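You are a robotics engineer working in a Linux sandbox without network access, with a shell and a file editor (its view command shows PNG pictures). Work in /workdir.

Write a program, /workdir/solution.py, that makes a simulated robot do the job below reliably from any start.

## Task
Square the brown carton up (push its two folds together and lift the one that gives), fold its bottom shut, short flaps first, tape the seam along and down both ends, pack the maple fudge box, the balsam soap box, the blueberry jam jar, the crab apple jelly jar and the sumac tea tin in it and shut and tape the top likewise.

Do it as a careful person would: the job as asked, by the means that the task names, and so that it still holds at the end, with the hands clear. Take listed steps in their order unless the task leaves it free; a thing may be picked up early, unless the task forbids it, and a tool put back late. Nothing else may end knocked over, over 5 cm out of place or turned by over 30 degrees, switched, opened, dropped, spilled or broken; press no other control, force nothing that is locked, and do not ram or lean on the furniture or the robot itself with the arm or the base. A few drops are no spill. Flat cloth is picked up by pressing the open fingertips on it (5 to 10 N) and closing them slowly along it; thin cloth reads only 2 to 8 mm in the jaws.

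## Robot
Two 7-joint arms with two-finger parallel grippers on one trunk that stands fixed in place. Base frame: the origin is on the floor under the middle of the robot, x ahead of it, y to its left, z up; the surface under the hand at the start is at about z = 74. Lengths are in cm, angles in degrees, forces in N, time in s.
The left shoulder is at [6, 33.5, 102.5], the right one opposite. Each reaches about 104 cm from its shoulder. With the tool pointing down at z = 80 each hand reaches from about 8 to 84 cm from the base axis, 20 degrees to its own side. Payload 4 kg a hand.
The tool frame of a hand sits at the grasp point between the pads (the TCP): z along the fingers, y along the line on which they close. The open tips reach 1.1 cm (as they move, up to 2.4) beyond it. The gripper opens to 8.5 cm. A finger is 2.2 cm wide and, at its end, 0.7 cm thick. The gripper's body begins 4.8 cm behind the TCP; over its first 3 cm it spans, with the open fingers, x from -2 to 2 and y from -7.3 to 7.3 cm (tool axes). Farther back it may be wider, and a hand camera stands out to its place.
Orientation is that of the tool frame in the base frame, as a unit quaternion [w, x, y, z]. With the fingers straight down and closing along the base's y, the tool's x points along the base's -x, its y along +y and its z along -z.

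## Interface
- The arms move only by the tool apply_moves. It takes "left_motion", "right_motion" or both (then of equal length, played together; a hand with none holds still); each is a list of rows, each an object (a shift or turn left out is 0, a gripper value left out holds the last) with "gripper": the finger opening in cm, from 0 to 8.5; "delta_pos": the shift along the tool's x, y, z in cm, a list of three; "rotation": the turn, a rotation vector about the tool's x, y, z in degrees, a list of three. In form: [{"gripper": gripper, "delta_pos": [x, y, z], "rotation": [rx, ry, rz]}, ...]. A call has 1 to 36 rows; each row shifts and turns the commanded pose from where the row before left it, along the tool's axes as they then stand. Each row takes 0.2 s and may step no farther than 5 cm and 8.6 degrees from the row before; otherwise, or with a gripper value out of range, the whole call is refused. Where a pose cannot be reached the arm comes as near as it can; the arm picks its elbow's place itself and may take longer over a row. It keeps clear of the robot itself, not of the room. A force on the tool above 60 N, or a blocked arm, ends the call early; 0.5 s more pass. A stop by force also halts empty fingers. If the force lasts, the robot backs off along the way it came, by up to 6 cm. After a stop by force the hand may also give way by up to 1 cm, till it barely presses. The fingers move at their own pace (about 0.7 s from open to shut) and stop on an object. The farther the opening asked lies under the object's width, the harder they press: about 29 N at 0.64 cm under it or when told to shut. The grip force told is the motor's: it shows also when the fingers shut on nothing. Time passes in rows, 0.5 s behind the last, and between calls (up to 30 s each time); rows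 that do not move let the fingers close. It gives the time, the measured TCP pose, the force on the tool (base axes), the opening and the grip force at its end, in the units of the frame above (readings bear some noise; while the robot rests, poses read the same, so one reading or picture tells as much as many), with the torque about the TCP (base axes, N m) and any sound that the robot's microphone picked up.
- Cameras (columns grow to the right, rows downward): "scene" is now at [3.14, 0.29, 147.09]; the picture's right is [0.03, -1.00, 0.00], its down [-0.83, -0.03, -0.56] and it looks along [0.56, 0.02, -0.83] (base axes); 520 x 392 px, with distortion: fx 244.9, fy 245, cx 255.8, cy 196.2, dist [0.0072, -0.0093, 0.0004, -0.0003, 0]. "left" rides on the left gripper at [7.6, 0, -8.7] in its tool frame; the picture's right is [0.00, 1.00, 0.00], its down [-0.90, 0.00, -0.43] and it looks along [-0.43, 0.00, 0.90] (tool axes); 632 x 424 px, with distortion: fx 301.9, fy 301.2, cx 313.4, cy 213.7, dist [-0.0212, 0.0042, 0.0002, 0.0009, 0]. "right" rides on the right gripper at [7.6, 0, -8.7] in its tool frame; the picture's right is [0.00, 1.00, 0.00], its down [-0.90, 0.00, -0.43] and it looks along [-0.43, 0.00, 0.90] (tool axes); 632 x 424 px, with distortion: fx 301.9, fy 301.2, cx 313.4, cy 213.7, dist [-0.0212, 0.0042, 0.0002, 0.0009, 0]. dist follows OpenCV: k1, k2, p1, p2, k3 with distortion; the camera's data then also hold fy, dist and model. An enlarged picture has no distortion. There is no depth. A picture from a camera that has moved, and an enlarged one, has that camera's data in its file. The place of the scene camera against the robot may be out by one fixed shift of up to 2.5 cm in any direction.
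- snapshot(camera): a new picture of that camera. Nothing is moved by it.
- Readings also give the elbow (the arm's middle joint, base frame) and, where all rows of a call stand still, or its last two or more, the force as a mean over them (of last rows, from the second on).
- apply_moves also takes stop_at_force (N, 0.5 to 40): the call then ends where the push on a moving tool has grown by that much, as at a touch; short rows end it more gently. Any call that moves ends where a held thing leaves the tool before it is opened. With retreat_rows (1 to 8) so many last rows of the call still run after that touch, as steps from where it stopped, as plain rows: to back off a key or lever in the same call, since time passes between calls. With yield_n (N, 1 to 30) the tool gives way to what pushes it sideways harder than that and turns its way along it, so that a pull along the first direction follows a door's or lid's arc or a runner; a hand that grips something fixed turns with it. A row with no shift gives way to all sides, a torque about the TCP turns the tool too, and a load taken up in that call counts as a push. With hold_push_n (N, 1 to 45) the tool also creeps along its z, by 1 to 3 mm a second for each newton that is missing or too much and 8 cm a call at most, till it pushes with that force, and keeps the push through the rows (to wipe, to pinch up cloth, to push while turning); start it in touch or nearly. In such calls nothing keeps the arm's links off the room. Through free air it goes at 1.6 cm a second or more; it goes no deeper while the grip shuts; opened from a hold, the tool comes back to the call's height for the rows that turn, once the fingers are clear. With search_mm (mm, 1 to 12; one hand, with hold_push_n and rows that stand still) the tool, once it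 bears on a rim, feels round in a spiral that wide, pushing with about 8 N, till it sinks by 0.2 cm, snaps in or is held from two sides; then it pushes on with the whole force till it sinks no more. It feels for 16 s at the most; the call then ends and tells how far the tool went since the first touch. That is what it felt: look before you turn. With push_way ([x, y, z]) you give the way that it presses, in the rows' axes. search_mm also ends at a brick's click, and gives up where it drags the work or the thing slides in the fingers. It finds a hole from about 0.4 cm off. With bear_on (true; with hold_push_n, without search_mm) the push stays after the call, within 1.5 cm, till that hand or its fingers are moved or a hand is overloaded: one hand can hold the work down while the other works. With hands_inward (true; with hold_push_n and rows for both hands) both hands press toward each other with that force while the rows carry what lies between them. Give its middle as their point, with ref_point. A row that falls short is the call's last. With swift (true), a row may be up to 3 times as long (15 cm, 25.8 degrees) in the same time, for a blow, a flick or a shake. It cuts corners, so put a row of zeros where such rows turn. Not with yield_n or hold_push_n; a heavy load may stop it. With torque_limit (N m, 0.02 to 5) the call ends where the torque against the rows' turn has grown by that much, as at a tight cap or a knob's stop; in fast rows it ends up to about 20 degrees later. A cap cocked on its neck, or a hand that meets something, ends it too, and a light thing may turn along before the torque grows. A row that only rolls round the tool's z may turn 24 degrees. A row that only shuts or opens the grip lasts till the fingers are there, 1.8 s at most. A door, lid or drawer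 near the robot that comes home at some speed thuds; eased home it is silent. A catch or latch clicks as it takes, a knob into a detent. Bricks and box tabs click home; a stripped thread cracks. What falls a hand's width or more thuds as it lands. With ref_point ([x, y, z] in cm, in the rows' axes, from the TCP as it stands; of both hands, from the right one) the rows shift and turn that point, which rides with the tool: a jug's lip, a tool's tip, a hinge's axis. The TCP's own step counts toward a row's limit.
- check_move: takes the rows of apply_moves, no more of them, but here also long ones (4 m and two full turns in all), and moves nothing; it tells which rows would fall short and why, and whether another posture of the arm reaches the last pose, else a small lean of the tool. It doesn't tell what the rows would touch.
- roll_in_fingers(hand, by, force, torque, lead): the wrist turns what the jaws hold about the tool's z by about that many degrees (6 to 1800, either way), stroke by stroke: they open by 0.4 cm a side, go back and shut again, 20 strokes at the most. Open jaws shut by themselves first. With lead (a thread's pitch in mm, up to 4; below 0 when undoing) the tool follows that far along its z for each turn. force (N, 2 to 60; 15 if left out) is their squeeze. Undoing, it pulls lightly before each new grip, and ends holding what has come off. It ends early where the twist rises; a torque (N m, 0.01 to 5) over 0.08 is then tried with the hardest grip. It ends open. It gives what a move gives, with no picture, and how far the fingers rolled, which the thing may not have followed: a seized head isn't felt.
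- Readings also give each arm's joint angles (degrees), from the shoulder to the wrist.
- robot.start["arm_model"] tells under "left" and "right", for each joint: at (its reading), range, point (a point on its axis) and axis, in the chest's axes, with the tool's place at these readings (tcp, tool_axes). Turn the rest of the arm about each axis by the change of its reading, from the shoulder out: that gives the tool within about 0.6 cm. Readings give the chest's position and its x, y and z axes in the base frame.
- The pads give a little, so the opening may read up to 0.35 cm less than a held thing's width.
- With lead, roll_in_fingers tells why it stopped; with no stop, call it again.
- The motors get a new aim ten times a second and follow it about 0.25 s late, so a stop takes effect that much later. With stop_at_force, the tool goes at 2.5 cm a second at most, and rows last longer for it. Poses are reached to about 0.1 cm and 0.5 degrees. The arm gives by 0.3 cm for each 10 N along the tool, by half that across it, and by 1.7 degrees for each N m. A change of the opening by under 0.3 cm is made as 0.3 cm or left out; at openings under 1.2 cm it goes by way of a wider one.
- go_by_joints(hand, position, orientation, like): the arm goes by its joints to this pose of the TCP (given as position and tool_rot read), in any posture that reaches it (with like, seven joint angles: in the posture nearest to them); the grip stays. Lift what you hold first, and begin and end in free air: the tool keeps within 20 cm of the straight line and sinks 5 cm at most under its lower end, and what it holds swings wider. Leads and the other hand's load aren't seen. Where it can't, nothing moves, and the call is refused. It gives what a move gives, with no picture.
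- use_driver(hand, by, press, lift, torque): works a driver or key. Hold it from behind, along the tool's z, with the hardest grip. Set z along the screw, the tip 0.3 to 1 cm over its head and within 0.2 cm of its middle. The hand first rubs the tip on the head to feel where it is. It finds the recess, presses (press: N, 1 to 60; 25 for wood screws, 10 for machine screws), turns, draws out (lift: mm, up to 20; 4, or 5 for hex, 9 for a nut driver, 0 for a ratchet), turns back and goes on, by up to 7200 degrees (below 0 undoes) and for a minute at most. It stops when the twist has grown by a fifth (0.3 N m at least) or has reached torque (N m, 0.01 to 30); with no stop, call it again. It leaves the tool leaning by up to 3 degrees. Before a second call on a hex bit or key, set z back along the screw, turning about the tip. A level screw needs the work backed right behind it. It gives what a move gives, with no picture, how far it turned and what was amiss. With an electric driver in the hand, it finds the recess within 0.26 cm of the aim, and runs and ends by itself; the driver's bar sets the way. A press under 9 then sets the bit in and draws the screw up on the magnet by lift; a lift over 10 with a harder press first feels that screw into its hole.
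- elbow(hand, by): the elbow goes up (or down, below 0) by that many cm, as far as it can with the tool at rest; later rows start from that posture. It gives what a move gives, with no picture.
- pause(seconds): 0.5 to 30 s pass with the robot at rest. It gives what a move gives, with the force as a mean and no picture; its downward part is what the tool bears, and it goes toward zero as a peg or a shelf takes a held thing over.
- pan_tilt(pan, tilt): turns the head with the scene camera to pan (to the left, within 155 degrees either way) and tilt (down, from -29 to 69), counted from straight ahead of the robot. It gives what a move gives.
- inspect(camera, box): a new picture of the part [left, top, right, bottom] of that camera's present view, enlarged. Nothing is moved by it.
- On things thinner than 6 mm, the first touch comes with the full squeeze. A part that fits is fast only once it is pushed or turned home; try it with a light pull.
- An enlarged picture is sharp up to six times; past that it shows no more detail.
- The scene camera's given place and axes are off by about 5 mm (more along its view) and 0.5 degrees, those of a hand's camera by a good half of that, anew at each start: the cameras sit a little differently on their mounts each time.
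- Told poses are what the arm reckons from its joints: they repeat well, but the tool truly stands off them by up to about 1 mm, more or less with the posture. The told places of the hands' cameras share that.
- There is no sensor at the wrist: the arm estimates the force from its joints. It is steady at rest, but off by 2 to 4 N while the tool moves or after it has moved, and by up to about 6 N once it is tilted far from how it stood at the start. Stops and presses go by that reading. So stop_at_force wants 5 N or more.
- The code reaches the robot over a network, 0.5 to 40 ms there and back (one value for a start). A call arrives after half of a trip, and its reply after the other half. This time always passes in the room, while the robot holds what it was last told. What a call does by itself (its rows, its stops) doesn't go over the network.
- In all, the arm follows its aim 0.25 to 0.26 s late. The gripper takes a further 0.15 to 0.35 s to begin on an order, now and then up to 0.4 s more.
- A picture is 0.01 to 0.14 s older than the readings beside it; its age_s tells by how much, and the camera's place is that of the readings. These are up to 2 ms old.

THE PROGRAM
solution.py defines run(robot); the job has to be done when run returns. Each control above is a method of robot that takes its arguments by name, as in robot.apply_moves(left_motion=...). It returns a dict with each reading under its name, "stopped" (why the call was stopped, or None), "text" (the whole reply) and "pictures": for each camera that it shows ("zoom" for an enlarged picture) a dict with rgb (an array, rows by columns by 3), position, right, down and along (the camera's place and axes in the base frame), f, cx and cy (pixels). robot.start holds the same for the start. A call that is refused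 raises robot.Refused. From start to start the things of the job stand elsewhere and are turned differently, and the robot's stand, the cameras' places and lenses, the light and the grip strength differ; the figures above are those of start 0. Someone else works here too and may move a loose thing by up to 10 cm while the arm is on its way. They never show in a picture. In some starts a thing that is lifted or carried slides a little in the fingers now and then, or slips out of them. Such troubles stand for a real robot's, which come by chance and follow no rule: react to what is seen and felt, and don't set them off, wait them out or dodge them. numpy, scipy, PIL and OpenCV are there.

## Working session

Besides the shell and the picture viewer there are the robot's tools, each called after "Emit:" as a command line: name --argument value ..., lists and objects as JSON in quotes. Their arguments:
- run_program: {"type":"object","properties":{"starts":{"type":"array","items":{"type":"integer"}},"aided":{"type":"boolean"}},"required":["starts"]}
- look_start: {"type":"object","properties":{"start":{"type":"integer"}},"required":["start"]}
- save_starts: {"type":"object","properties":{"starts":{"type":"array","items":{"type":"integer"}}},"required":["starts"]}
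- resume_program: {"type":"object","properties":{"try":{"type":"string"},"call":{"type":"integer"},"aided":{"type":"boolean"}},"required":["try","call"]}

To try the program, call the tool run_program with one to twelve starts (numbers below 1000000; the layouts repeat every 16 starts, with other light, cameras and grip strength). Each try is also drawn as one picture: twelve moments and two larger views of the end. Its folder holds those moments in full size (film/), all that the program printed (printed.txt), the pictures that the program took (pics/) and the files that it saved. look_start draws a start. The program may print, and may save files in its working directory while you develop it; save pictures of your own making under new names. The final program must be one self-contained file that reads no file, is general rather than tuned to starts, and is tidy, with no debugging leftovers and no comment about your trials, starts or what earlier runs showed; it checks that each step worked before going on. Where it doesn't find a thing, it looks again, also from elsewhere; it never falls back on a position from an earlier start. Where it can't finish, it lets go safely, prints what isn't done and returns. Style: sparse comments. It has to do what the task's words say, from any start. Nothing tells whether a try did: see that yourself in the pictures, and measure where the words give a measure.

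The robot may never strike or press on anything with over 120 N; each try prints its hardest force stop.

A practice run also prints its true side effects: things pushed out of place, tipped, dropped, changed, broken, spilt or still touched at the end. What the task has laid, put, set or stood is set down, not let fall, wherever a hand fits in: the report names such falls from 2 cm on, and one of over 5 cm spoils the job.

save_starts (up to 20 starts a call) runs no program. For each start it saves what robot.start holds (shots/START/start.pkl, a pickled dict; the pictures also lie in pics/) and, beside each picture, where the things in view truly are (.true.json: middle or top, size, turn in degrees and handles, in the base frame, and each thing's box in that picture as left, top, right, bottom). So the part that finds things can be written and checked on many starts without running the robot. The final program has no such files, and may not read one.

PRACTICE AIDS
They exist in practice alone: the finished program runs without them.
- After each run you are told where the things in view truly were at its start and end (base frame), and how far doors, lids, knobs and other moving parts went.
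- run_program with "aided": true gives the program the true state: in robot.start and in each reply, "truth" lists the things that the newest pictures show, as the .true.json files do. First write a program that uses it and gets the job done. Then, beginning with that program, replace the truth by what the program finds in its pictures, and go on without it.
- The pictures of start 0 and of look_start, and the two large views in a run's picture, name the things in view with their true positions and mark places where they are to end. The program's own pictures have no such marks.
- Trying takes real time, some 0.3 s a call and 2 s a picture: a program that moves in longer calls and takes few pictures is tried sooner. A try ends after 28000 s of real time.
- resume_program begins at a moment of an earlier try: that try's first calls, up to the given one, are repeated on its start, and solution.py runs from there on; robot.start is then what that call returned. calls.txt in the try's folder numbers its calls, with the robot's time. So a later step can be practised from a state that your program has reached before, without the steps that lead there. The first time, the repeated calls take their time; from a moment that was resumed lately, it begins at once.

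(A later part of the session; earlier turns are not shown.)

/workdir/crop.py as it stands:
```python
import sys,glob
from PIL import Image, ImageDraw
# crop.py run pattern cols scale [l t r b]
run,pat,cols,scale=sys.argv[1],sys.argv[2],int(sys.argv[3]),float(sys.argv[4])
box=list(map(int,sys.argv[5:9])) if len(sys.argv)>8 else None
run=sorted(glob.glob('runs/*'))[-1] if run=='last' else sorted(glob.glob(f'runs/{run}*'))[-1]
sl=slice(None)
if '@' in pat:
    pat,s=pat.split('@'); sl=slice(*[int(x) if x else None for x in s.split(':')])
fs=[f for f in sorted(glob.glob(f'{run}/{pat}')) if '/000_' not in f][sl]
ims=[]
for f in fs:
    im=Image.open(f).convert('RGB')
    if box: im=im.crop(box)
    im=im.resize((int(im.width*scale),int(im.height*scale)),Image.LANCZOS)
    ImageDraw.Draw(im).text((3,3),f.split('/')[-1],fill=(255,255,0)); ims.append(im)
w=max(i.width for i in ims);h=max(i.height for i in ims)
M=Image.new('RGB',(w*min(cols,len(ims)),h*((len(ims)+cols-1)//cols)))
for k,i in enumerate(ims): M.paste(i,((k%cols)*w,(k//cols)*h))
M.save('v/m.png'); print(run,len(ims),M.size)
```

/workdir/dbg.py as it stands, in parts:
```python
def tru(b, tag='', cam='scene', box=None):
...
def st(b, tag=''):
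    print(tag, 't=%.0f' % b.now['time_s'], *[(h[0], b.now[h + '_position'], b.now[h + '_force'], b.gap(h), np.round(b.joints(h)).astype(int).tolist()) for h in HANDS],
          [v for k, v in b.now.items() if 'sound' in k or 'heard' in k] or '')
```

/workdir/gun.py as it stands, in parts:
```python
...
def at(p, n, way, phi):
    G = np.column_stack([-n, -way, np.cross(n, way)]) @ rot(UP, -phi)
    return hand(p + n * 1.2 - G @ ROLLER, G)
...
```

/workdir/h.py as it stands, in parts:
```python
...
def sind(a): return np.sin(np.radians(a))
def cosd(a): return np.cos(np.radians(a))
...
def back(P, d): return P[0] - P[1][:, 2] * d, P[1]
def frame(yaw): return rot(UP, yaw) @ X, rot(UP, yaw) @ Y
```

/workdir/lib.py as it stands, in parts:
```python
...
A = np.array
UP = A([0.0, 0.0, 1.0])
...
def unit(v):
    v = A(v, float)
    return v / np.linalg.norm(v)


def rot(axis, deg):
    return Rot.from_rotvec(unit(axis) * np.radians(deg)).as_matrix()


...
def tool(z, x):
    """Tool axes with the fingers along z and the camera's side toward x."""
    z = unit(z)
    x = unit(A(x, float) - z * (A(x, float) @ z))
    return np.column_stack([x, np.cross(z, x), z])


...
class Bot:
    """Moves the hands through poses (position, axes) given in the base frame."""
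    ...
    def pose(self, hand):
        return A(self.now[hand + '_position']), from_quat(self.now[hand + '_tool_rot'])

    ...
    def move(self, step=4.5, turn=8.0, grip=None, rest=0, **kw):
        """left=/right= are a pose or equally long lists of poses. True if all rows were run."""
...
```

```bash
cd /workdir && ls && head -80 runs/028_start7/printed.txt && tail -5 runs/028_start7/calls.txt
```

```text
cam.py
crop.py
dbg.py
e.py
e25.py
e26.py
gun.py
h.py
lib.py
lib0.py
mk.sh
mont.py
pics
reach1.py
reach2.py
runs
shots
solution.py
srs.py
start0
t.py
t1.py
v
3.490588511821894 [-45.80200893  75.36516327 -66.30774513  40.64271376 -25.85584226
 114.06256156 -86.18225032] [-44.4, 73.3, -58.8, 40.2, -31.5, 115.8, -83.4]
 t=271 ('l', [36.61, -22.5, 94.55], [-6.2, -3.4, 18.6], 7.42, [59, 53, -39, 60, -120, -86, -112]) ('r', [68.5, -13.67, 103.0], [4.9, 1.0, -4.0], 2.2, [-18, 84, -56, 27, -32, 100, -100]) 
ready t=271 [43.1, -11.4, 87.6] -165.0 90 bbf=90 bw=90 fbf=90 lbf=90 lw=90 rbf=90 rtf=0 rw=90 FL [-6.2 -3.4 18.6] FR [ 4.9  1.  -4. ]
pressed t=274 ('l', [36.61, -22.5, 94.55], [-6.2, -3.0, 19.1], 7.42, [59, 53, -39, 59, -120, -86, -112]) ('r', [67.17, -14.03, 103.02], [9.6, 2.7, -4.3], 2.2, [-21, 82, -56, 35, -32, 96, -97]) 
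time_s: 274.2
left_position: [36.61, -22.5, 94.55]
left_tool_rot: [0.256, -0.127, 0.958, 0.023]
left_force: [-6.2, -3.0, 19.1]
left_mean force: [-6.18, -2.99, 19.03]
left_still pressing with: 20
left_torque: [-0.38, -0.02, 0.03]
left_finger_gap: 7.42
left_grip_force: 8.6
left_joint angles: [59.0, 52.9, -39.2, 59.4, -120.2, -86.2, -112.4]
left_elbow: [23.7, 4.8, 128.21]
right_position: [67.17, -14.03, 103.02]
right_tool_rot: [0.334, -0.48, 0.519, 0.624]
right_force: [9.6, 2.7, -4.3]
right_mean force: [9.55, 2.61, -4.4]
right_torque: [0.44, -0.76, 0.92]
right_finger_gap: 2.2
right_grip_force: 23.6
right_joint angles: [-21.1, 82.0, -56.1, 35.3, -31.6, 96.3, -97.2]
right_elbow: [44.5, -48.7, 108.91]
right joints allow a turn about the tool's z of: [80.0, -290.0]
chest position: [-0.02, 0.01, 102.51]
chest axes: [[1.0, 0.0, 0.0002], [0.0, 1.0, -0.0001], [-0.0002, 0.0001, 1.0]]
head pan, tilt: [-25.0, 51.9]
up3 t=276 ('l', [36.61, -22.5, 94.55], [-6.1, -3.0, 19.0], 7.42, [59, 53, -39, 59, -120, -86, -112]) ('r', [67.21, -14.08, 105.98], [6.7, 2.5, -6.1], 2.2, [-21, 80, -56, 34, -33, 97, -100]) 
time_s: 275.9
left_position: [36.61, -22.5, 94.55]
left_tool_rot: [0.256, -0.127, 0.958, 0.023]
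left_force: [-6.1, -3.0, 19.0]
left_still pressing with: 20
left_torque: [-0.4, -0.01, 0.04]
left_finger_gap: 7.42
left_grip_force: 8.9
left_joint angles: [59.0, 52.9, -39.2, 59.4, -120.2, -86.2, -112.4]
left_elbow: [23.7, 4.8, 128.21]
right_position: [67.21, -14.08, 105.98]
right_tool_rot: [0.332, -0.479, 0.52, 0.624]
right_force: [6.7, 2.5, -6.1]
right_torque: [0.44, -0.68, 0.45]
right_finger_gap: 2.2
right_grip_force: 23.7
right_joint angles: [-20.9, 79.7, -56.4, 34.5, -32.7, 96.9, -99.9]
right_elbow: [44.32, -48.5, 110.51]
right joints allow a turn about the tool's z of: [80.0, -290.0]
chest position: [-0.02, 0.01, 102.51]
chest axes: [[1.0, 0.0, 0.0002], [0.0, 1.0, -0.0001], [-0.0002, 0.0001, 1.0]]
head pan, tilt: [-25.0, 51.9]
up6 t=278 ('l', [36.61, -22.5, 94.55], [-6.1, -3.1, 19.3], 7.42, [59, 53, -39, 59, -120, -86, -112]) ('r', [67.24, -14.06, 108.95], [6.4, 2.0, -5.2], 2.2, [-21, 78, -59, 33, -31, 97, -104]) 
corner t=281 ('l', [36.61, -22.5, 94.55], [-5.8, -3.4, 18.6], 7.42, [59, 53, -39, 60, -120, -86, -112]) ('r', [58.33, -16.38, 112.4], [7.6, 1.7, -0.5], 2.2, [-36, 70, -66, 63, -30, 85, -72]) ['rip']
top t=284 ('l', [36.61, -22.5, 94.55], [-5.8, -3.2, 19.0], 7.42, [59, 53, -39, 60, -120, -86, -112]) ('r', [50.27, -18.46, 112.71], [6.9, 1.6, 5.2], 2.63, [-48, 66, -70, 82, -30, 80, -64]) ['rip']
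time_s: 283.5
left_position: [36.61, -22.5, 94.55]
left_tool_rot: [0.257, -0.127, 0.958, 0.022]
left_force: [-5.8, -3.2, 19.0]
left_still pressing with: 20
left_torque: [-0.37, -0.02, 0.03]
left_finger_gap: 7.42
left_grip_force: 8.9
left_joint angles: [59.0, 52.9, -39.2, 59.5, -120.2, -86.2, -112.4]
left_elbow: [23.7, 4.8, 128.21]
right_position: [50.27, -18.46, 112.71]
right_tool_rot: [-0.482, 0.598, -0.375, -0.519]
right_force: [6.9, 1.6, 5.2]
right_torque: [0.22, -0.66, 0.73]
right_finger_gap: 2.63
right_grip_force: 24.3
right_joint angles: [-47.8, 66.2, -69.8, 81.7, -30.4, 79.5, -64.2]
right_elbow: [31.0, -62.0, 119.99]
right joints allow a turn about the tool's z of: [130.0, -310.0]
chest position: [-0.04, 0.01, 102.51]
chest axes: [[1.0, 0.0, 0.0005], [0.0, 1.0, -0.0001], [-0.0005, 0.0001, 1.0]]
head pan, tilt: [-25.0, 51.9]
heard: rip
top t=284 [43.1, -11.4, 87.6] -165.0 90 bbf=90 bw=90 fbf=90 ftf=1 lbf=90 rbf=90 rtf=0 rw=90 FL [-5.8 -3.2 19. ] FR [6.9 1.6 5.2]
['brown carton', 'maple fudge box', 'inside', 'balsam soap box', 'blueberry jam jar', 'crab apple jelly jar', 'sumac tea tin', 'right bottom flap', 'red tape gun', 'right wall', 'back bottom flap', 'front bottom flap', 'back wall', 'right top flap', 'left bottom flap', 'front top flap']
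138 275.9 s apply_moves
139 277.6 s apply_moves
140 280.6 s apply_moves
141 283.5 s apply_moves
142 283.5 s inspect
```

View /workdir/runs/028_start7/film.png

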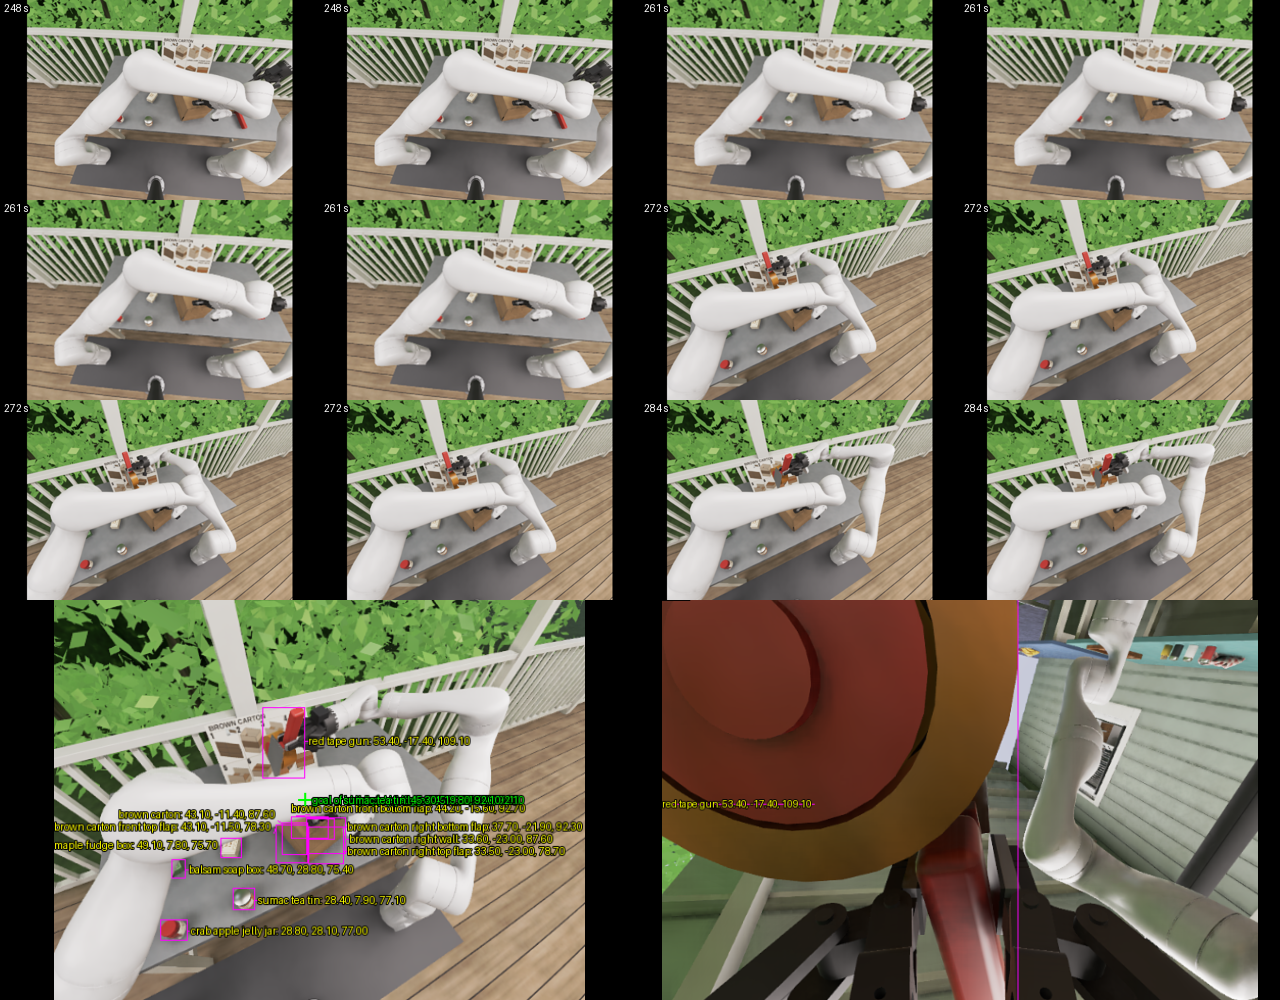

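```bash
cd /workdir && cat lib.py dbg.py h.py gun.py e.py mk.sh
```

```text
import numpy as np
import cv2
from scipy.spatial.transform import Rotation as Rot

A = np.array
UP = A([0.0, 0.0, 1.0])
HANDS = ('left', 'right')


def unit(v):
    v = A(v, float)
    return v / np.linalg.norm(v)


def rot(axis, deg):
    return Rot.from_rotvec(unit(axis) * np.radians(deg)).as_matrix()


def rotvec(R):
    return Rot.from_matrix(R).as_rotvec()


def from_quat(q):
    return Rot.from_quat([q[1], q[2], q[3], q[0]]).as_matrix()


def to_quat(R):
    x, y, z, w = Rot.from_matrix(R).as_quat()
    return [float(w), float(x), float(y), float(z)]


def tool(z, x):
    """Tool axes with the fingers along z and the camera's side toward x."""
    z = unit(z)
    x = unit(A(x, float) - z * (A(x, float) @ z))
    return np.column_stack([x, np.cross(z, x), z])


def between(a, b, t):
    turn = Rot.from_rotvec(rotvec(a[1].T @ b[1]) * t).as_matrix()
    return a[0] + (b[0] - a[0]) * t, a[1] @ turn


def tip_reach(gap):
    return 2.38 - 1.25 * (gap / 8.5) ** 2.4


class Arm:
    """Kinematics of one arm, in the base frame."""

    def __init__(self, start, hand):
        model = start['arm_model'][hand]
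        chest, axes = A(start['chest position']), A(start['chest axes']).T
        self.side = 1 if hand == 'left' else -1
        self.at = np.radians(model['at'])
        self.low, self.high = np.radians(model['range']).T
        self.point = A(model['point']) @ axes.T + chest
        self.axis = A([unit(a) for a in model['axis']]) @ axes.T
        self.tcp = axes @ model['tcp'] + chest
        self.axes = axes @ A(model['tool_axes']).T
        self.cross = [np.cross(np.eye(3), a) for a in self.axis]

    def forward(self, q):
        R, t = np.eye(3), np.zeros(3)
        points, axes = np.empty((7, 3)), np.empty((7, 3))
        for i, angle in enumerate(q - self.at):
            points[i], axes[i] = R @ self.point[i] + t, R @ self.axis[i]
            K = self.cross[i]
            R = R @ (np.eye(3) + np.sin(angle) * K + (1 - np.cos(angle)) * K @ K)
            t = points[i] - R @ self.point[i]
        return R @ self.tcp + t, R @ self.axes, points, axes

    def solve(self, pose, q, rounds=40):
        q = A(q, float)
        for _ in range(rounds):
            p, R, points, axes = self.forward(q)
            miss = np.r_[(pose[0] - p) / 30, cv2.Rodrigues(pose[1] @ R.T)[0].ravel()]
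            size = np.linalg.norm(miss)
            if size < 2e-3:
                return q
            J = np.vstack([np.cross(axes, p - points).T / 30, axes.T])
            step = J.T @ np.linalg.solve(J @ J.T + 2e-3 * np.eye(6), miss * min(1, 0.5 / size))
            q = np.clip(q + step, self.low, self.high)
        return None

    def cost(self, q):
        _, _, points, _ = self.forward(q)
        room = np.degrees(np.minimum(q - self.low, self.high - q))
        elbow, wrist = points[3], points[5]
        cost = np.sum(np.maximum(0, 1 - room / 30) ** 2) * 4
        cost += (max(0, 118 - elbow[2]) / 15) ** 2 + (max(0, 30 - self.side * elbow[1]) / 20) ** 2
        cost += (max(0, 15 - abs(np.degrees(q[5]))) / 15) ** 2
        return cost + 0.1 * (q[2] ** 2 + q[4] ** 2) + (q[1] < 0) * 0.5

    def posture(self, poses, near=None):
        """The joint angles at the first pose from which all the poses are best reached."""
        seeds = [] if near is None else [np.radians(near)]
        for q1 in (-60, -20, 20):
            for q3 in (-50, 0, 50):
                for q5, q6 in ((0, 70), (80, 60), (-80, 60), (0, -50)):
                    seeds.append(np.radians([q1, 40, q3, 80, q5, q6, 0]))
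        best = (np.inf, None)
        for seed in seeds:
            q = seed.copy()
            q[6] = self.spin(q, poses[0][1])
            q = first = self.solve(poses[0], q)
            worst = 0
            for pose in poses:
                q = None if q is None else self.solve(pose, q)
                worst = np.inf if q is None else max(worst, self.cost(q))
                if worst >= best[0]:
                    break
            else:
                best = (worst, np.degrees(first))
        return best

    def spin(self, q, R):
        _, now, _, axes = self.forward(q)
        angle = q[6] + np.arctan2(np.cross(now[:, 0], R[:, 0]) @ axes[6], now[:, 0] @ R[:, 0])
        return np.clip((angle + np.pi) % (2 * np.pi) - np.pi, self.low[6], self.high[6])


class Bot:
    """Moves the hands through poses (position, axes) given in the base frame."""

    def __init__(self, robot):
        self.robot = robot
        self.now = robot.start
        self.aim = {h: self.pose(h) for h in HANDS}

    def pose(self, hand):
        return A(self.now[hand + '_position']), from_quat(self.now[hand + '_tool_rot'])

    def force(self, hand):
        return A(self.now[hand + '_force'])

    def gap(self, hand):
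        return self.now[hand + '_finger_gap']

    def joints(self, hand):
        return self.now[hand + '_joint angles']

    def move(self, step=4.5, turn=8.0, grip=None, rest=0, **kw):
        """left=/right= are a pose or equally long lists of poses. True if all rows were run."""
        paths = {h: kw.pop(h) for h in HANDS if h in kw}
        paths = {h: [p] if isinstance(p, tuple) else list(p) for h, p in paths.items()}
        grip = grip or {}
        dense = {h: [self.aim[h]] for h in {*paths, *grip}}
        for i in range(max(map(len, paths.values()), default=0)):
            legs = {h: (dense[h][-1], paths[h][i] if h in paths else dense[h][-1]) for h in dense}
            n = max(max(np.linalg.norm(b[0] - a[0]) / step, np.degrees(np.linalg.norm(rotvec(a[1].T @ b[1]))) / turn)
                    for a, b in legs.values())
            n = max(1, int(np.ceil(n - 1e-6)))
            for h, (a, b) in legs.items():
                dense[h] += [between(a, b, (k + 1) / n) for k in range(n)]
        rows = {}
        for h, poses in dense.items():
            poses += [poses[-1]] * rest
            rows[h] = [{'delta_pos': (a[1].T @ (b[0] - a[0])).tolist(),
                        'rotation': np.degrees(rotvec(a[1].T @ b[1])).tolist()} for a, b in zip(poses, poses[1:])]
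            if h in grip:
                rows[h][0]['gripper'] = float(grip[h])
        count = len(next(iter(rows.values())))
        for i in range(0, count, 36):
            self.now = self.robot.apply_moves(**{h + '_motion': r[i:i + 36] for h, r in rows.items()}, **kw)
            short = any('out of reach' in key for key in self.now)
            if self.now['stopped'] or short:
                print('!!', self.now['stopped'], [(k, v) for k, v in self.now.items() if 'out of reach' in k])  # DBG
                self.aim.update({h: self.pose(h) for h in rows})
                return False
            self.aim.update({h: dense[h][min(i + 36, count)] for h in rows})
        return True

    def grip(self, **gaps):
        return self.move(grip=gaps, rest=1)

    def swing(self, hand, pose, like=None):
        self.now = self.robot.go_by_joints(hand=hand, position=pose[0].tolist(), orientation=to_quat(pose[1]),
                                           **({} if like is None else {'like': list(map(float, like))}))
        self.aim[hand] = self.pose(hand)


def tru(b, tag='', cam='scene', box=None):
    r = b.robot.inspect(camera=cam, box=box) if box else b.robot.snapshot(camera=cam)
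    T = {t['name'].replace('brown carton ', ''): t for t in r.get('truth', [])}
    c = T.get('brown carton', {})
    ab = lambda n: ''.join(w[0] for w in n.split())
    print(tag, 't=%.0f' % r.get('time_s', b.now['time_s']), c.get('centre'), c.get('yaw'), c.get('tilt'),
          ' '.join('%s=%.0f' % (ab(n), t['now']) for n, t in sorted(T.items()) if 'now' in t and 'lap' in n or n == 'left wall' or n == 'right wall' or n == 'back wall'),
          'FL', b.force('left'), 'FR', b.force('right'))
    return T


def st(b, tag=''):
    print(tag, 't=%.0f' % b.now['time_s'], *[(h[0], b.now[h + '_position'], b.now[h + '_force'], b.gap(h), np.round(b.joints(h)).astype(int).tolist()) for h in HANDS],
          [v for k, v in b.now.items() if 'sound' in k or 'heard' in k] or '')
X, Y = A([1., 0, 0]), A([0, 1., 0])
def sind(a): return np.sin(np.radians(a))
def cosd(a): return np.cos(np.radians(a))
def touch(p, n, R, gap):
    """Pose with the fingertips resting on the surface at p."""
    return p + n * (1.1 * abs(R[:, 0] @ n) + (gap / 2 + 0.7) * abs(R[:, 1] @ n)) - R[:, 2] * tip_reach(gap), R
def up(P, h): return P[0] + UP * h, P[1]
def back(P, d): return P[0] - P[1][:, 2] * d, P[1]
def frame(yaw): return rot(UP, yaw) @ X, rot(UP, yaw) @ Y
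Y = A([0, 1., 0]); X = A([1., 0, 0])
GRASP = A([4.6, 0, 0.0]); ROLLER = A([22.94, -3.38, 0])
Rg = tool(-UP, X)   # tool axes in the gun frame
HULL = A([ROLLER + [1.2 * np.cos(a), 1.2 * np.sin(a), -2.5] for a in np.linspace(0, 6.28, 24)] + [[12.29 + 5.35 * np.cos(a), 2.62 + 5.35 * np.sin(a), -2.5] for a in np.linspace(0, 6.28, 24)] + [[5, -2.4, -2.8], [5, 3.2, -2.8], [21.5, -3.6, -2.8], [22.5, -2, -2.8]])
def hand(g, G): return g + G @ GRASP, G @ Rg
def at(p, n, way, phi):
    G = np.column_stack([-n, -way, np.cross(n, way)]) @ rot(UP, -phi)
    return hand(p + n * 1.2 - G @ ROLLER, G)
def stand_up(g0, G0, yaw, slide, tilt=62):
    out = []
    for t in np.linspace(0, 1, 9)[1:]:
        G = rot(UP, yaw * t) @ G0 @ rot([1, 0.5, 0], tilt * t)
        g = g0 + G0 @ ROLLER + slide * t - G @ ROLLER
        g[2] = 74 - (HULL @ G.T)[:, 2].min()
        out.append(hand(g, G))
    return out
def run(robot):
    b = Bot(robot)
    arms = {h: Arm(robot.start, h) for h in HANDS}
    c = A([45.3, -19.85, 92.87]); s, l = frame(15)
    b.move(right=up(b.aim['right'], 10), step=3)
    P0 = c + s * 12.33 - UP * 6
    pre = at(c - l * 20 + s * 3, UP, -s, 0)
    b.move(right=pre, step=3)
    path = [pre, at(c - l * 12 + s * 8 + UP * 2, UP, -s, 0), at(c + s * 15.5 + UP * 2, UP, -s, 0), at(P0 + s * 2, s, UP, -85)]
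    rest = [at(P0, s, UP, -70), at(P0 + UP * 6, s, UP, -70), at(c + s * 12.3, UP, -s, -10), at(c, UP, -s, -20), at(c - s * 12.3, UP, -s, -45), at(c - s * 12.3, -s, -UP, 25), at(c - s * 12.3 - UP * 6, -s, -UP, 10), at(c - s * 12.3 - UP * 6, -s, -UP, 55)]
    cost, q = arms['right'].posture(path + rest, b.joints('right'))
    print(cost, q, b.joints('right'))
    b.swing('right', pre, q)
    b.move(right=path[1:], step=3)
    b.move(right=at(P0 + s * 1, s, UP, -70))
    st(b)
    robot.pan_tilt(pan=-25, tilt=52)
    tru(b, 'ready')
    b.move(right=at(P0 - s * 0.4, s, UP, -70), step=0.3, rest=3)
    st(b, 'pressed'); print(b.now['text'])
    b.move(right=at(P0 - s * 0.4 + UP * 3, s, UP, -70), step=0.5)
    st(b, 'up3'); print(b.now['text'])
    b.move(right=at(P0 - s * 0.4 + UP * 6, s, UP, -70), step=0.5)
    st(b, 'up6')
    e = c + s * 12.33
    b.move(right=[at(e - (s * cosd(a) + UP * sind(a)) * 0.4, s * cosd(a) + UP * sind(a), UP * cosd(a) - s * sind(a), -70 + a * 0.7) for a in range(15, 91, 15)], turn=4)
    st(b, 'corner')
    b.move(right=at(c + s * 5 - UP * 0.4, UP, -s, -10), step=0.7)
    st(b, 'top'); print(b.now['text'])
    T = tru(b, 'top', box=[200, 100, 360, 240])
    print(list(T))
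#!/bin/bash
cat lib.py dbg.py "$@" > solution.py; python3 -c "import ast;ast.parse(open('solution.py').read())"
```

```bash
cd /workdir
cat > e.py <<'E'
def run(robot):
    b = Bot(robot)
    c = A([45.3, -19.85, 92.87]); s, l = frame(15)
    b.aim['right'] = at(c + s * 5 - UP * 0.4, UP, -s, -10)
    b.aim['right'] = b.pose('right')
    st(b)
    b.move(right=at(c + s * 0 - UP * 0.4, UP, -s, -20), step=0.7); st(b, 'mid')
    L = b.pose('left')
    for i in range(2):
        b.move(left=back(L, 4), step=1)
    st(b, 'L off')
    b.move(left=(L[0] + A([-8, 18, 8]), L[1]))
    p = A([35, 8, 106.])
    z = unit(c + s * 4 - UP * 5 - p)
    b.move(left=(p, tool(rot(np.cross(z, UP), 20) @ z, UP)))
    st(b)
    tru(b, 'look', cam='left')
    tru(b, 'scene', box=[200, 100, 360, 240])
    b.move(right=at(c - s * 6 - UP * 0.4, UP, -s, -30), step=0.7); st(b, '-6')
    b.move(right=at(c - s * 12.33 - UP * 0.4, UP, -s, -45), step=0.7); st(b, '-12')
    tru(b, 'look', cam='left')
    e = c - s * 12.33
    b.move(right=[at(e - (UP * cosd(a) - s * sind(a)) * 0.4, UP * cosd(a) - s * sind(a), -s * cosd(a) - UP * sind(a), -45 + a * 70 / 90) for a in range(15, 91, 15)], turn=4)
    st(b, 'corner')
    tru(b, 'look', cam='left')
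    b.move(right=at(e - UP * 6 + s * 0.4, -s, -UP, 15), step=0.7); st(b, 'down')
    tru(b, 'look', cam='left')
    T = tru(b, 'scene', box=[200, 100, 360, 240])
    print(list(T))
E
./mk.sh h.py gun.py e.py
```

```text
(no output)
```

Emit:
resume_program --try "runs/028_start7" --call 142 --aided true

```text
start 7: the program ran to its end; ended at 308 s after 15 calls; force stops 0; side effects: gift tape gun is still touched; picture: runs/029_start7/film.png
truly, at the start (base frame, cm): brown carton middle [42.0, -9.5, 74.2], turned -90.0 degrees; maple fudge box middle [49.1, 7.8, 75.7], turned -24.0 degrees; brown carton inside top [37.5, -9.5, 82.8], turned -90.0 degrees; balsam soap box middle [48.7, 28.8, 75.4], turned -76.0 degrees; blueberry jam jar middle [61.5, 16.0, 77.0], turned -51.0 degrees; crab apple jelly jar middle [28.8, 28.1, 77.0], turned 13.0 degrees; sumac tea tin middle [28.4, 7.9, 77.1], turned -94.0 degrees; brown carton back top flap middle [51.4, -26.5, 75.2], turned to 0.0 degrees (shut 90.0, open 0.0); brown carton front top flap middle [51.4, -9.5, 74.2], turned to 0.0 degrees (shut 90.0, open 0.0); brown carton left top flap middle [51.0, -6.0, 74.9], turned to 0.0 degrees (shut 90.0, open 0.0); brown carton back wall middle [42.0, -26.5, 75.2], turned to 178.0 degrees (shut 90.0, open 0.0); brown carton left wall middle [42.0, -6.0, 74.9], turned to 2.0 degrees (shut 90.0, open 0.0); brown carton back bottom flap middle [32.6, -26.5, 75.2], turned to 0.0 degrees (shut 90.0, open 0.0); brown carton front bottom flap middle [32.6, -9.5, 74.2], turned to 0.0 degrees (shut 90.0, open 0.0); brown carton left bottom flap middle [33.0, -6.0, 74.9], turned to 0.0 degrees (shut 90.0, open 0.0); carton leaflet middle [82.9,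 -18.0, 87.3], turned -90.0 degrees
truly, at the end (base frame, cm): brown carton middle [44.4, -11.1, 87.6], turned -164.0 degrees; maple fudge box middle [49.1, 7.8, 75.7], turned -24.0 degrees; brown carton inside top [46.7, -19.5, 92.1], turned -164.0 degrees; balsam soap box middle [48.7, 28.8, 75.4], turned -76.0 degrees; blueberry jam jar middle [61.5, 16.0, 77.0], turned -51.0 degrees; crab apple jelly jar middle [28.8, 28.1, 77.0], turned 13.0 degrees; sumac tea tin middle [28.4, 7.9, 77.1], turned -94.0 degrees; red tape gun middle [19.3, -27.0, 92.7], turned 13.0 degrees; brown carton right wall middle [35.0, -22.7, 87.6], turned to 89.8 degrees (shut 90.0, open 0.0); brown carton right bottom flap middle [39.2, -21.6, 92.3], turned to 90.0 degrees (shut 90.0, open 0.0); brown carton right top flap middle [35.0, -22.7, 78.7], turned to -0.0 degrees (shut 90.0, open 0.0); brown carton front bottom flap middle [45.6, -15.3, 92.7], turned to 90.2 degrees (shut 90.0, open 0.0); brown carton back bottom flap middle [47.9, -23.7, 92.7], turned to 90.3 degrees (shut 90.0, open 0.0); brown carton back wall middle [49.0, -27.9, 87.6], turned to 90.2 degrees (shut 90.0, open 0.0); brown carton left bottom flap middle [54.3, -17.4, 92.3], turned to 90.0 degrees (shut 90.0, open 0.0); brown carton front top flap middle [44.4, -11.2, 78.3], turned to 0.9 degrees (shut 90.0, open 0.0)
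truly, parts that move: brown carton back top flap turns from 90 (shut) to 0 (open) degrees: 0 at the start, 0 to 0 on the way, 0 at the end; brown carton front top flap turns from 90 (shut) to 0 (open) degrees: 0 at the start, 0 to 1.3 on the way, 0.9 at the end; brown carton left top flap turns from 90 (shut) to 0 (open) degrees: 0 at the start, 0 to 0 on the way, 0 at the end; brown carton back wall turns from 90 (shut) to 0 (open) degrees: 178 at the start, 90.1 to 178 on the way, 90.2 at the end; brown carton left wall turns from 90 (shut) to 0 (open) degrees: 2 at the start, 2 to 89.9 on the way, 89.8 at the end; brown carton back bottom flap turns from 90 (shut) to 0 (open) degrees: 0 at the start, 0 to 90.3 on the way, 90.3 at the end; brown carton front bottom flap turns from 90 (shut) to 0 (open) degrees: 0 at the start, 0 to 90.3 on the way, 90.2 at the end; brown carton left bottom flap turns from 90 (shut) to 0 (open) degrees: 0 at the start, 0 to 90 on the way, 90 at the end
he commanded pose is now the measured one []
L off t=289 ('l', [34.57, -22.95, 98.13], [-1.2, -1.6, 1.2], 7.09, [62, 51, -39, 56, -122, -90, -111]) ('r', [42.31, -20.69, 112.08], [6.4, 1.5, 3.6], 2.52, [-60, 65, -74, 97, -29, 75, -52]) 
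!! None [('left hand out of reach, approached as far as the arm can', 'row 16 (row 16: joint 4 at its end (1 is at the shoulder); short by 0.7 cm and 7.0 degrees)')]
 t=296 ('l', [34.05, 5.98, 105.53], [0.9, -0.1, -0.1], 7.09, [-64, 42, -102, 145, -167, 10, -130]) ('r', [42.31, -20.69, 112.09], [6.1, 0.7, 3.7], 2.52, [-60, 65, -74, 97, -29, 75, -52]) 
look t=296 [43.1, -11.4, 87.6] -165.0 90 bbf=90 bw=90 fbf=90 ftf=1 lbf=90 lw=90 rbf=90 rtf=0 rw=90 FL [ 0.9 -0.1 -0.1] FR [6.1 0.7 3.7]
scene t=296 [43.1, -11.4, 87.6] -165.0 90 bbf=90 bw=90 fbf=90 ftf=1 lbf=90 lw=90 rbf=90 rtf=0 rw=90 FL [ 0.9 -0.1 -0.1] FR [6.1 0.7 3.7]
-6 t=299 ('l', [34.05, 5.96, 105.53], [0.8, -0.2, -0.3], 7.09, [-64, 42, -102, 145, -167, 10, -130]) ('r', [33.44, -22.98, 111.22], [6.8, 1.7, 0.9], 2.38, [-73, 65, -79, 112, -26, 72, -40]) ['rip, rip']
-12 t=303 ('l', [34.05, 5.96, 105.53], [0.5, 0.0, -0.4], 7.09, [-64, 42, -102, 145, -167, 10, -130]) ('r', [23.18, -25.8, 108.93], [6.5, 1.6, 1.9], 2.27, [-89, 70, -83, 125, -18, 72, -27]) ['rip, rip']
look t=303 [43.1, -11.4, 87.6] -165.0 90 bbf=90 bw=90 fbf=90 ftf=1 lbf=90 lw=90 rbf=90 rtf=0 rw=90 FL [ 0.5  0.  -0.4] FR [6.5 1.6 1.9]
corner t=304 ('l', [34.06, 5.96, 105.53], [0.9, 0.0, -0.5], 7.09, [-64, 42, -102, 145, -167, 10, -130]) ('r', [18.06, -27.16, 103.62], [11.3, 3.0, 1.1], 2.23, [-96, 81, -82, 131, -5, 72, -14]) 
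look t=304 [44.4, -11.1, 87.6] -164.0 90 bbf=90 bw=90 fbf=90 ftf=1 lbf=90 lw=90 rbf=90 rtf=-0 rw=90 FL [ 0.9  0.  -0.5] FR [11.3  3.   1.1]
down t=308 ('l', [34.06, 5.95, 105.53], [0.8, 0.1, -0.2], 7.09, [-64, 42, -102, 145, -167, 10, -130]) ('r', [16.65, -27.4, 95.12], [16.5, 7.6, 15.6], 3.92, [-99, 92, -71, 131, 10, 71, -6]) ['snap']
look t=308 [44.4, -11.1, 87.6] -164.0 90 bbf=90 bw=90 fbf=90 ftf=1 lbf=90 lw=90 rbf=90 rtf=-0 rw=90 FL [ 0.8  0.1 -0.2] FR [16.5  7.6 15.6]
scene t=308 [44.4, -11.1, 87.6] -164.0 90 bbf=90 bw=90 fbf=90 ftf=1 lbf=90 lw=90 rbf=90 rtf=-0 rw=90 FL [ 0.8  0.1 -0.2] FR [16.5  7.6 15.6]
['brown carton', 'maple fudge box', 'inside', 'blueberry jam jar', 'crab apple jelly jar', 'sumac tea tin', 'red tape gun', 'right wall', 'right bottom flap', 'right top flap', 'front bottom flap', 'back bottom flap', 'back wall', 'left bottom flap', 'front top flap', 'left wall']
```

```bash
cd /workdir && head -8 runs/029_start7/printed.txt; ls runs/029_start7/pics; python3 crop.py last 'pics/*left.png' 2 1
```

```text
 t=284 ('l', [36.6, -22.5, 94.55], [-6.0, -3.1, 18.7], 7.42, [59, 53, -39, 60, -120, -86, -112]) ('r', [50.26, -18.45, 112.72], [6.9, 1.5, 5.1], 2.63, [-48, 66, -70, 82, -30, 80, -64]) 
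mid t=286 ('l', [36.61, -22.5, 94.55], [-5.8, -2.7, 18.9], 7.42, [59, 53, -39, 60, -120, -86, -112]) ('r', [42.33, -20.69, 111.91], [7.6, 1.3, 2.6], 2.59, [-60, 65, -74, 97, -29, 75, -52]) ['rip, rip']
!! stopped in row 4 (left hand): the held thing left the tool; the commanded pose is now the measured one []
L off t=289 ('l', [34.57, -22.95, 98.13], [-1.2, -1.6, 1.2], 7.09, [62, 51, -39, 56, -122, -90, -111]) ('r', [42.31, -20.69, 112.08], [6.4, 1.5, 3.6], 2.52, [-60, 65, -74, 97, -29, 75, -52]) 
!! None [('left hand out of reach, approached as far as the arm can', 'row 16 (row 16: joint 4 at its end (1 is at the shoulder); short by 0.7 cm and 7.0 degrees)')]
 t=296 ('l', [34.05, 5.98, 105.53], [0.9, -0.1, -0.1], 7.09, [-64, 42, -102, 145, -167, 10, -130]) ('r', [42.31, -20.69, 112.09], [6.1, 0.7, 3.7], 2.52, [-60, 65, -74, 97, -29, 75, -52]) 
look t=296 [43.1, -11.4, 87.6] -165.0 90 bbf=90 bw=90 fbf=90 ftf=1 lbf=90 lw=90 rbf=90 rtf=0 rw=90 FL [ 0.9 -0.1 -0.1] FR [6.1 0.7 3.7]
scene t=296 [43.1, -11.4, 87.6] -165.0 90 bbf=90 bw=90 fbf=90 ftf=1 lbf=90 lw=90 rbf=90 rtf=0 rw=90 FL [ 0.9 -0.1 -0.1] FR [6.1 0.7 3.7]
183_zoom.json
183_zoom.png
190_left.json
190_left.png
191_zoom.json
191_zoom.png
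194_left.json
194_left.png
196_left.json
196_left.png
199_left.json
199_left.png
200_zoom.json
200_zoom.png
runs/029_start7 4 (1264, 848)
```

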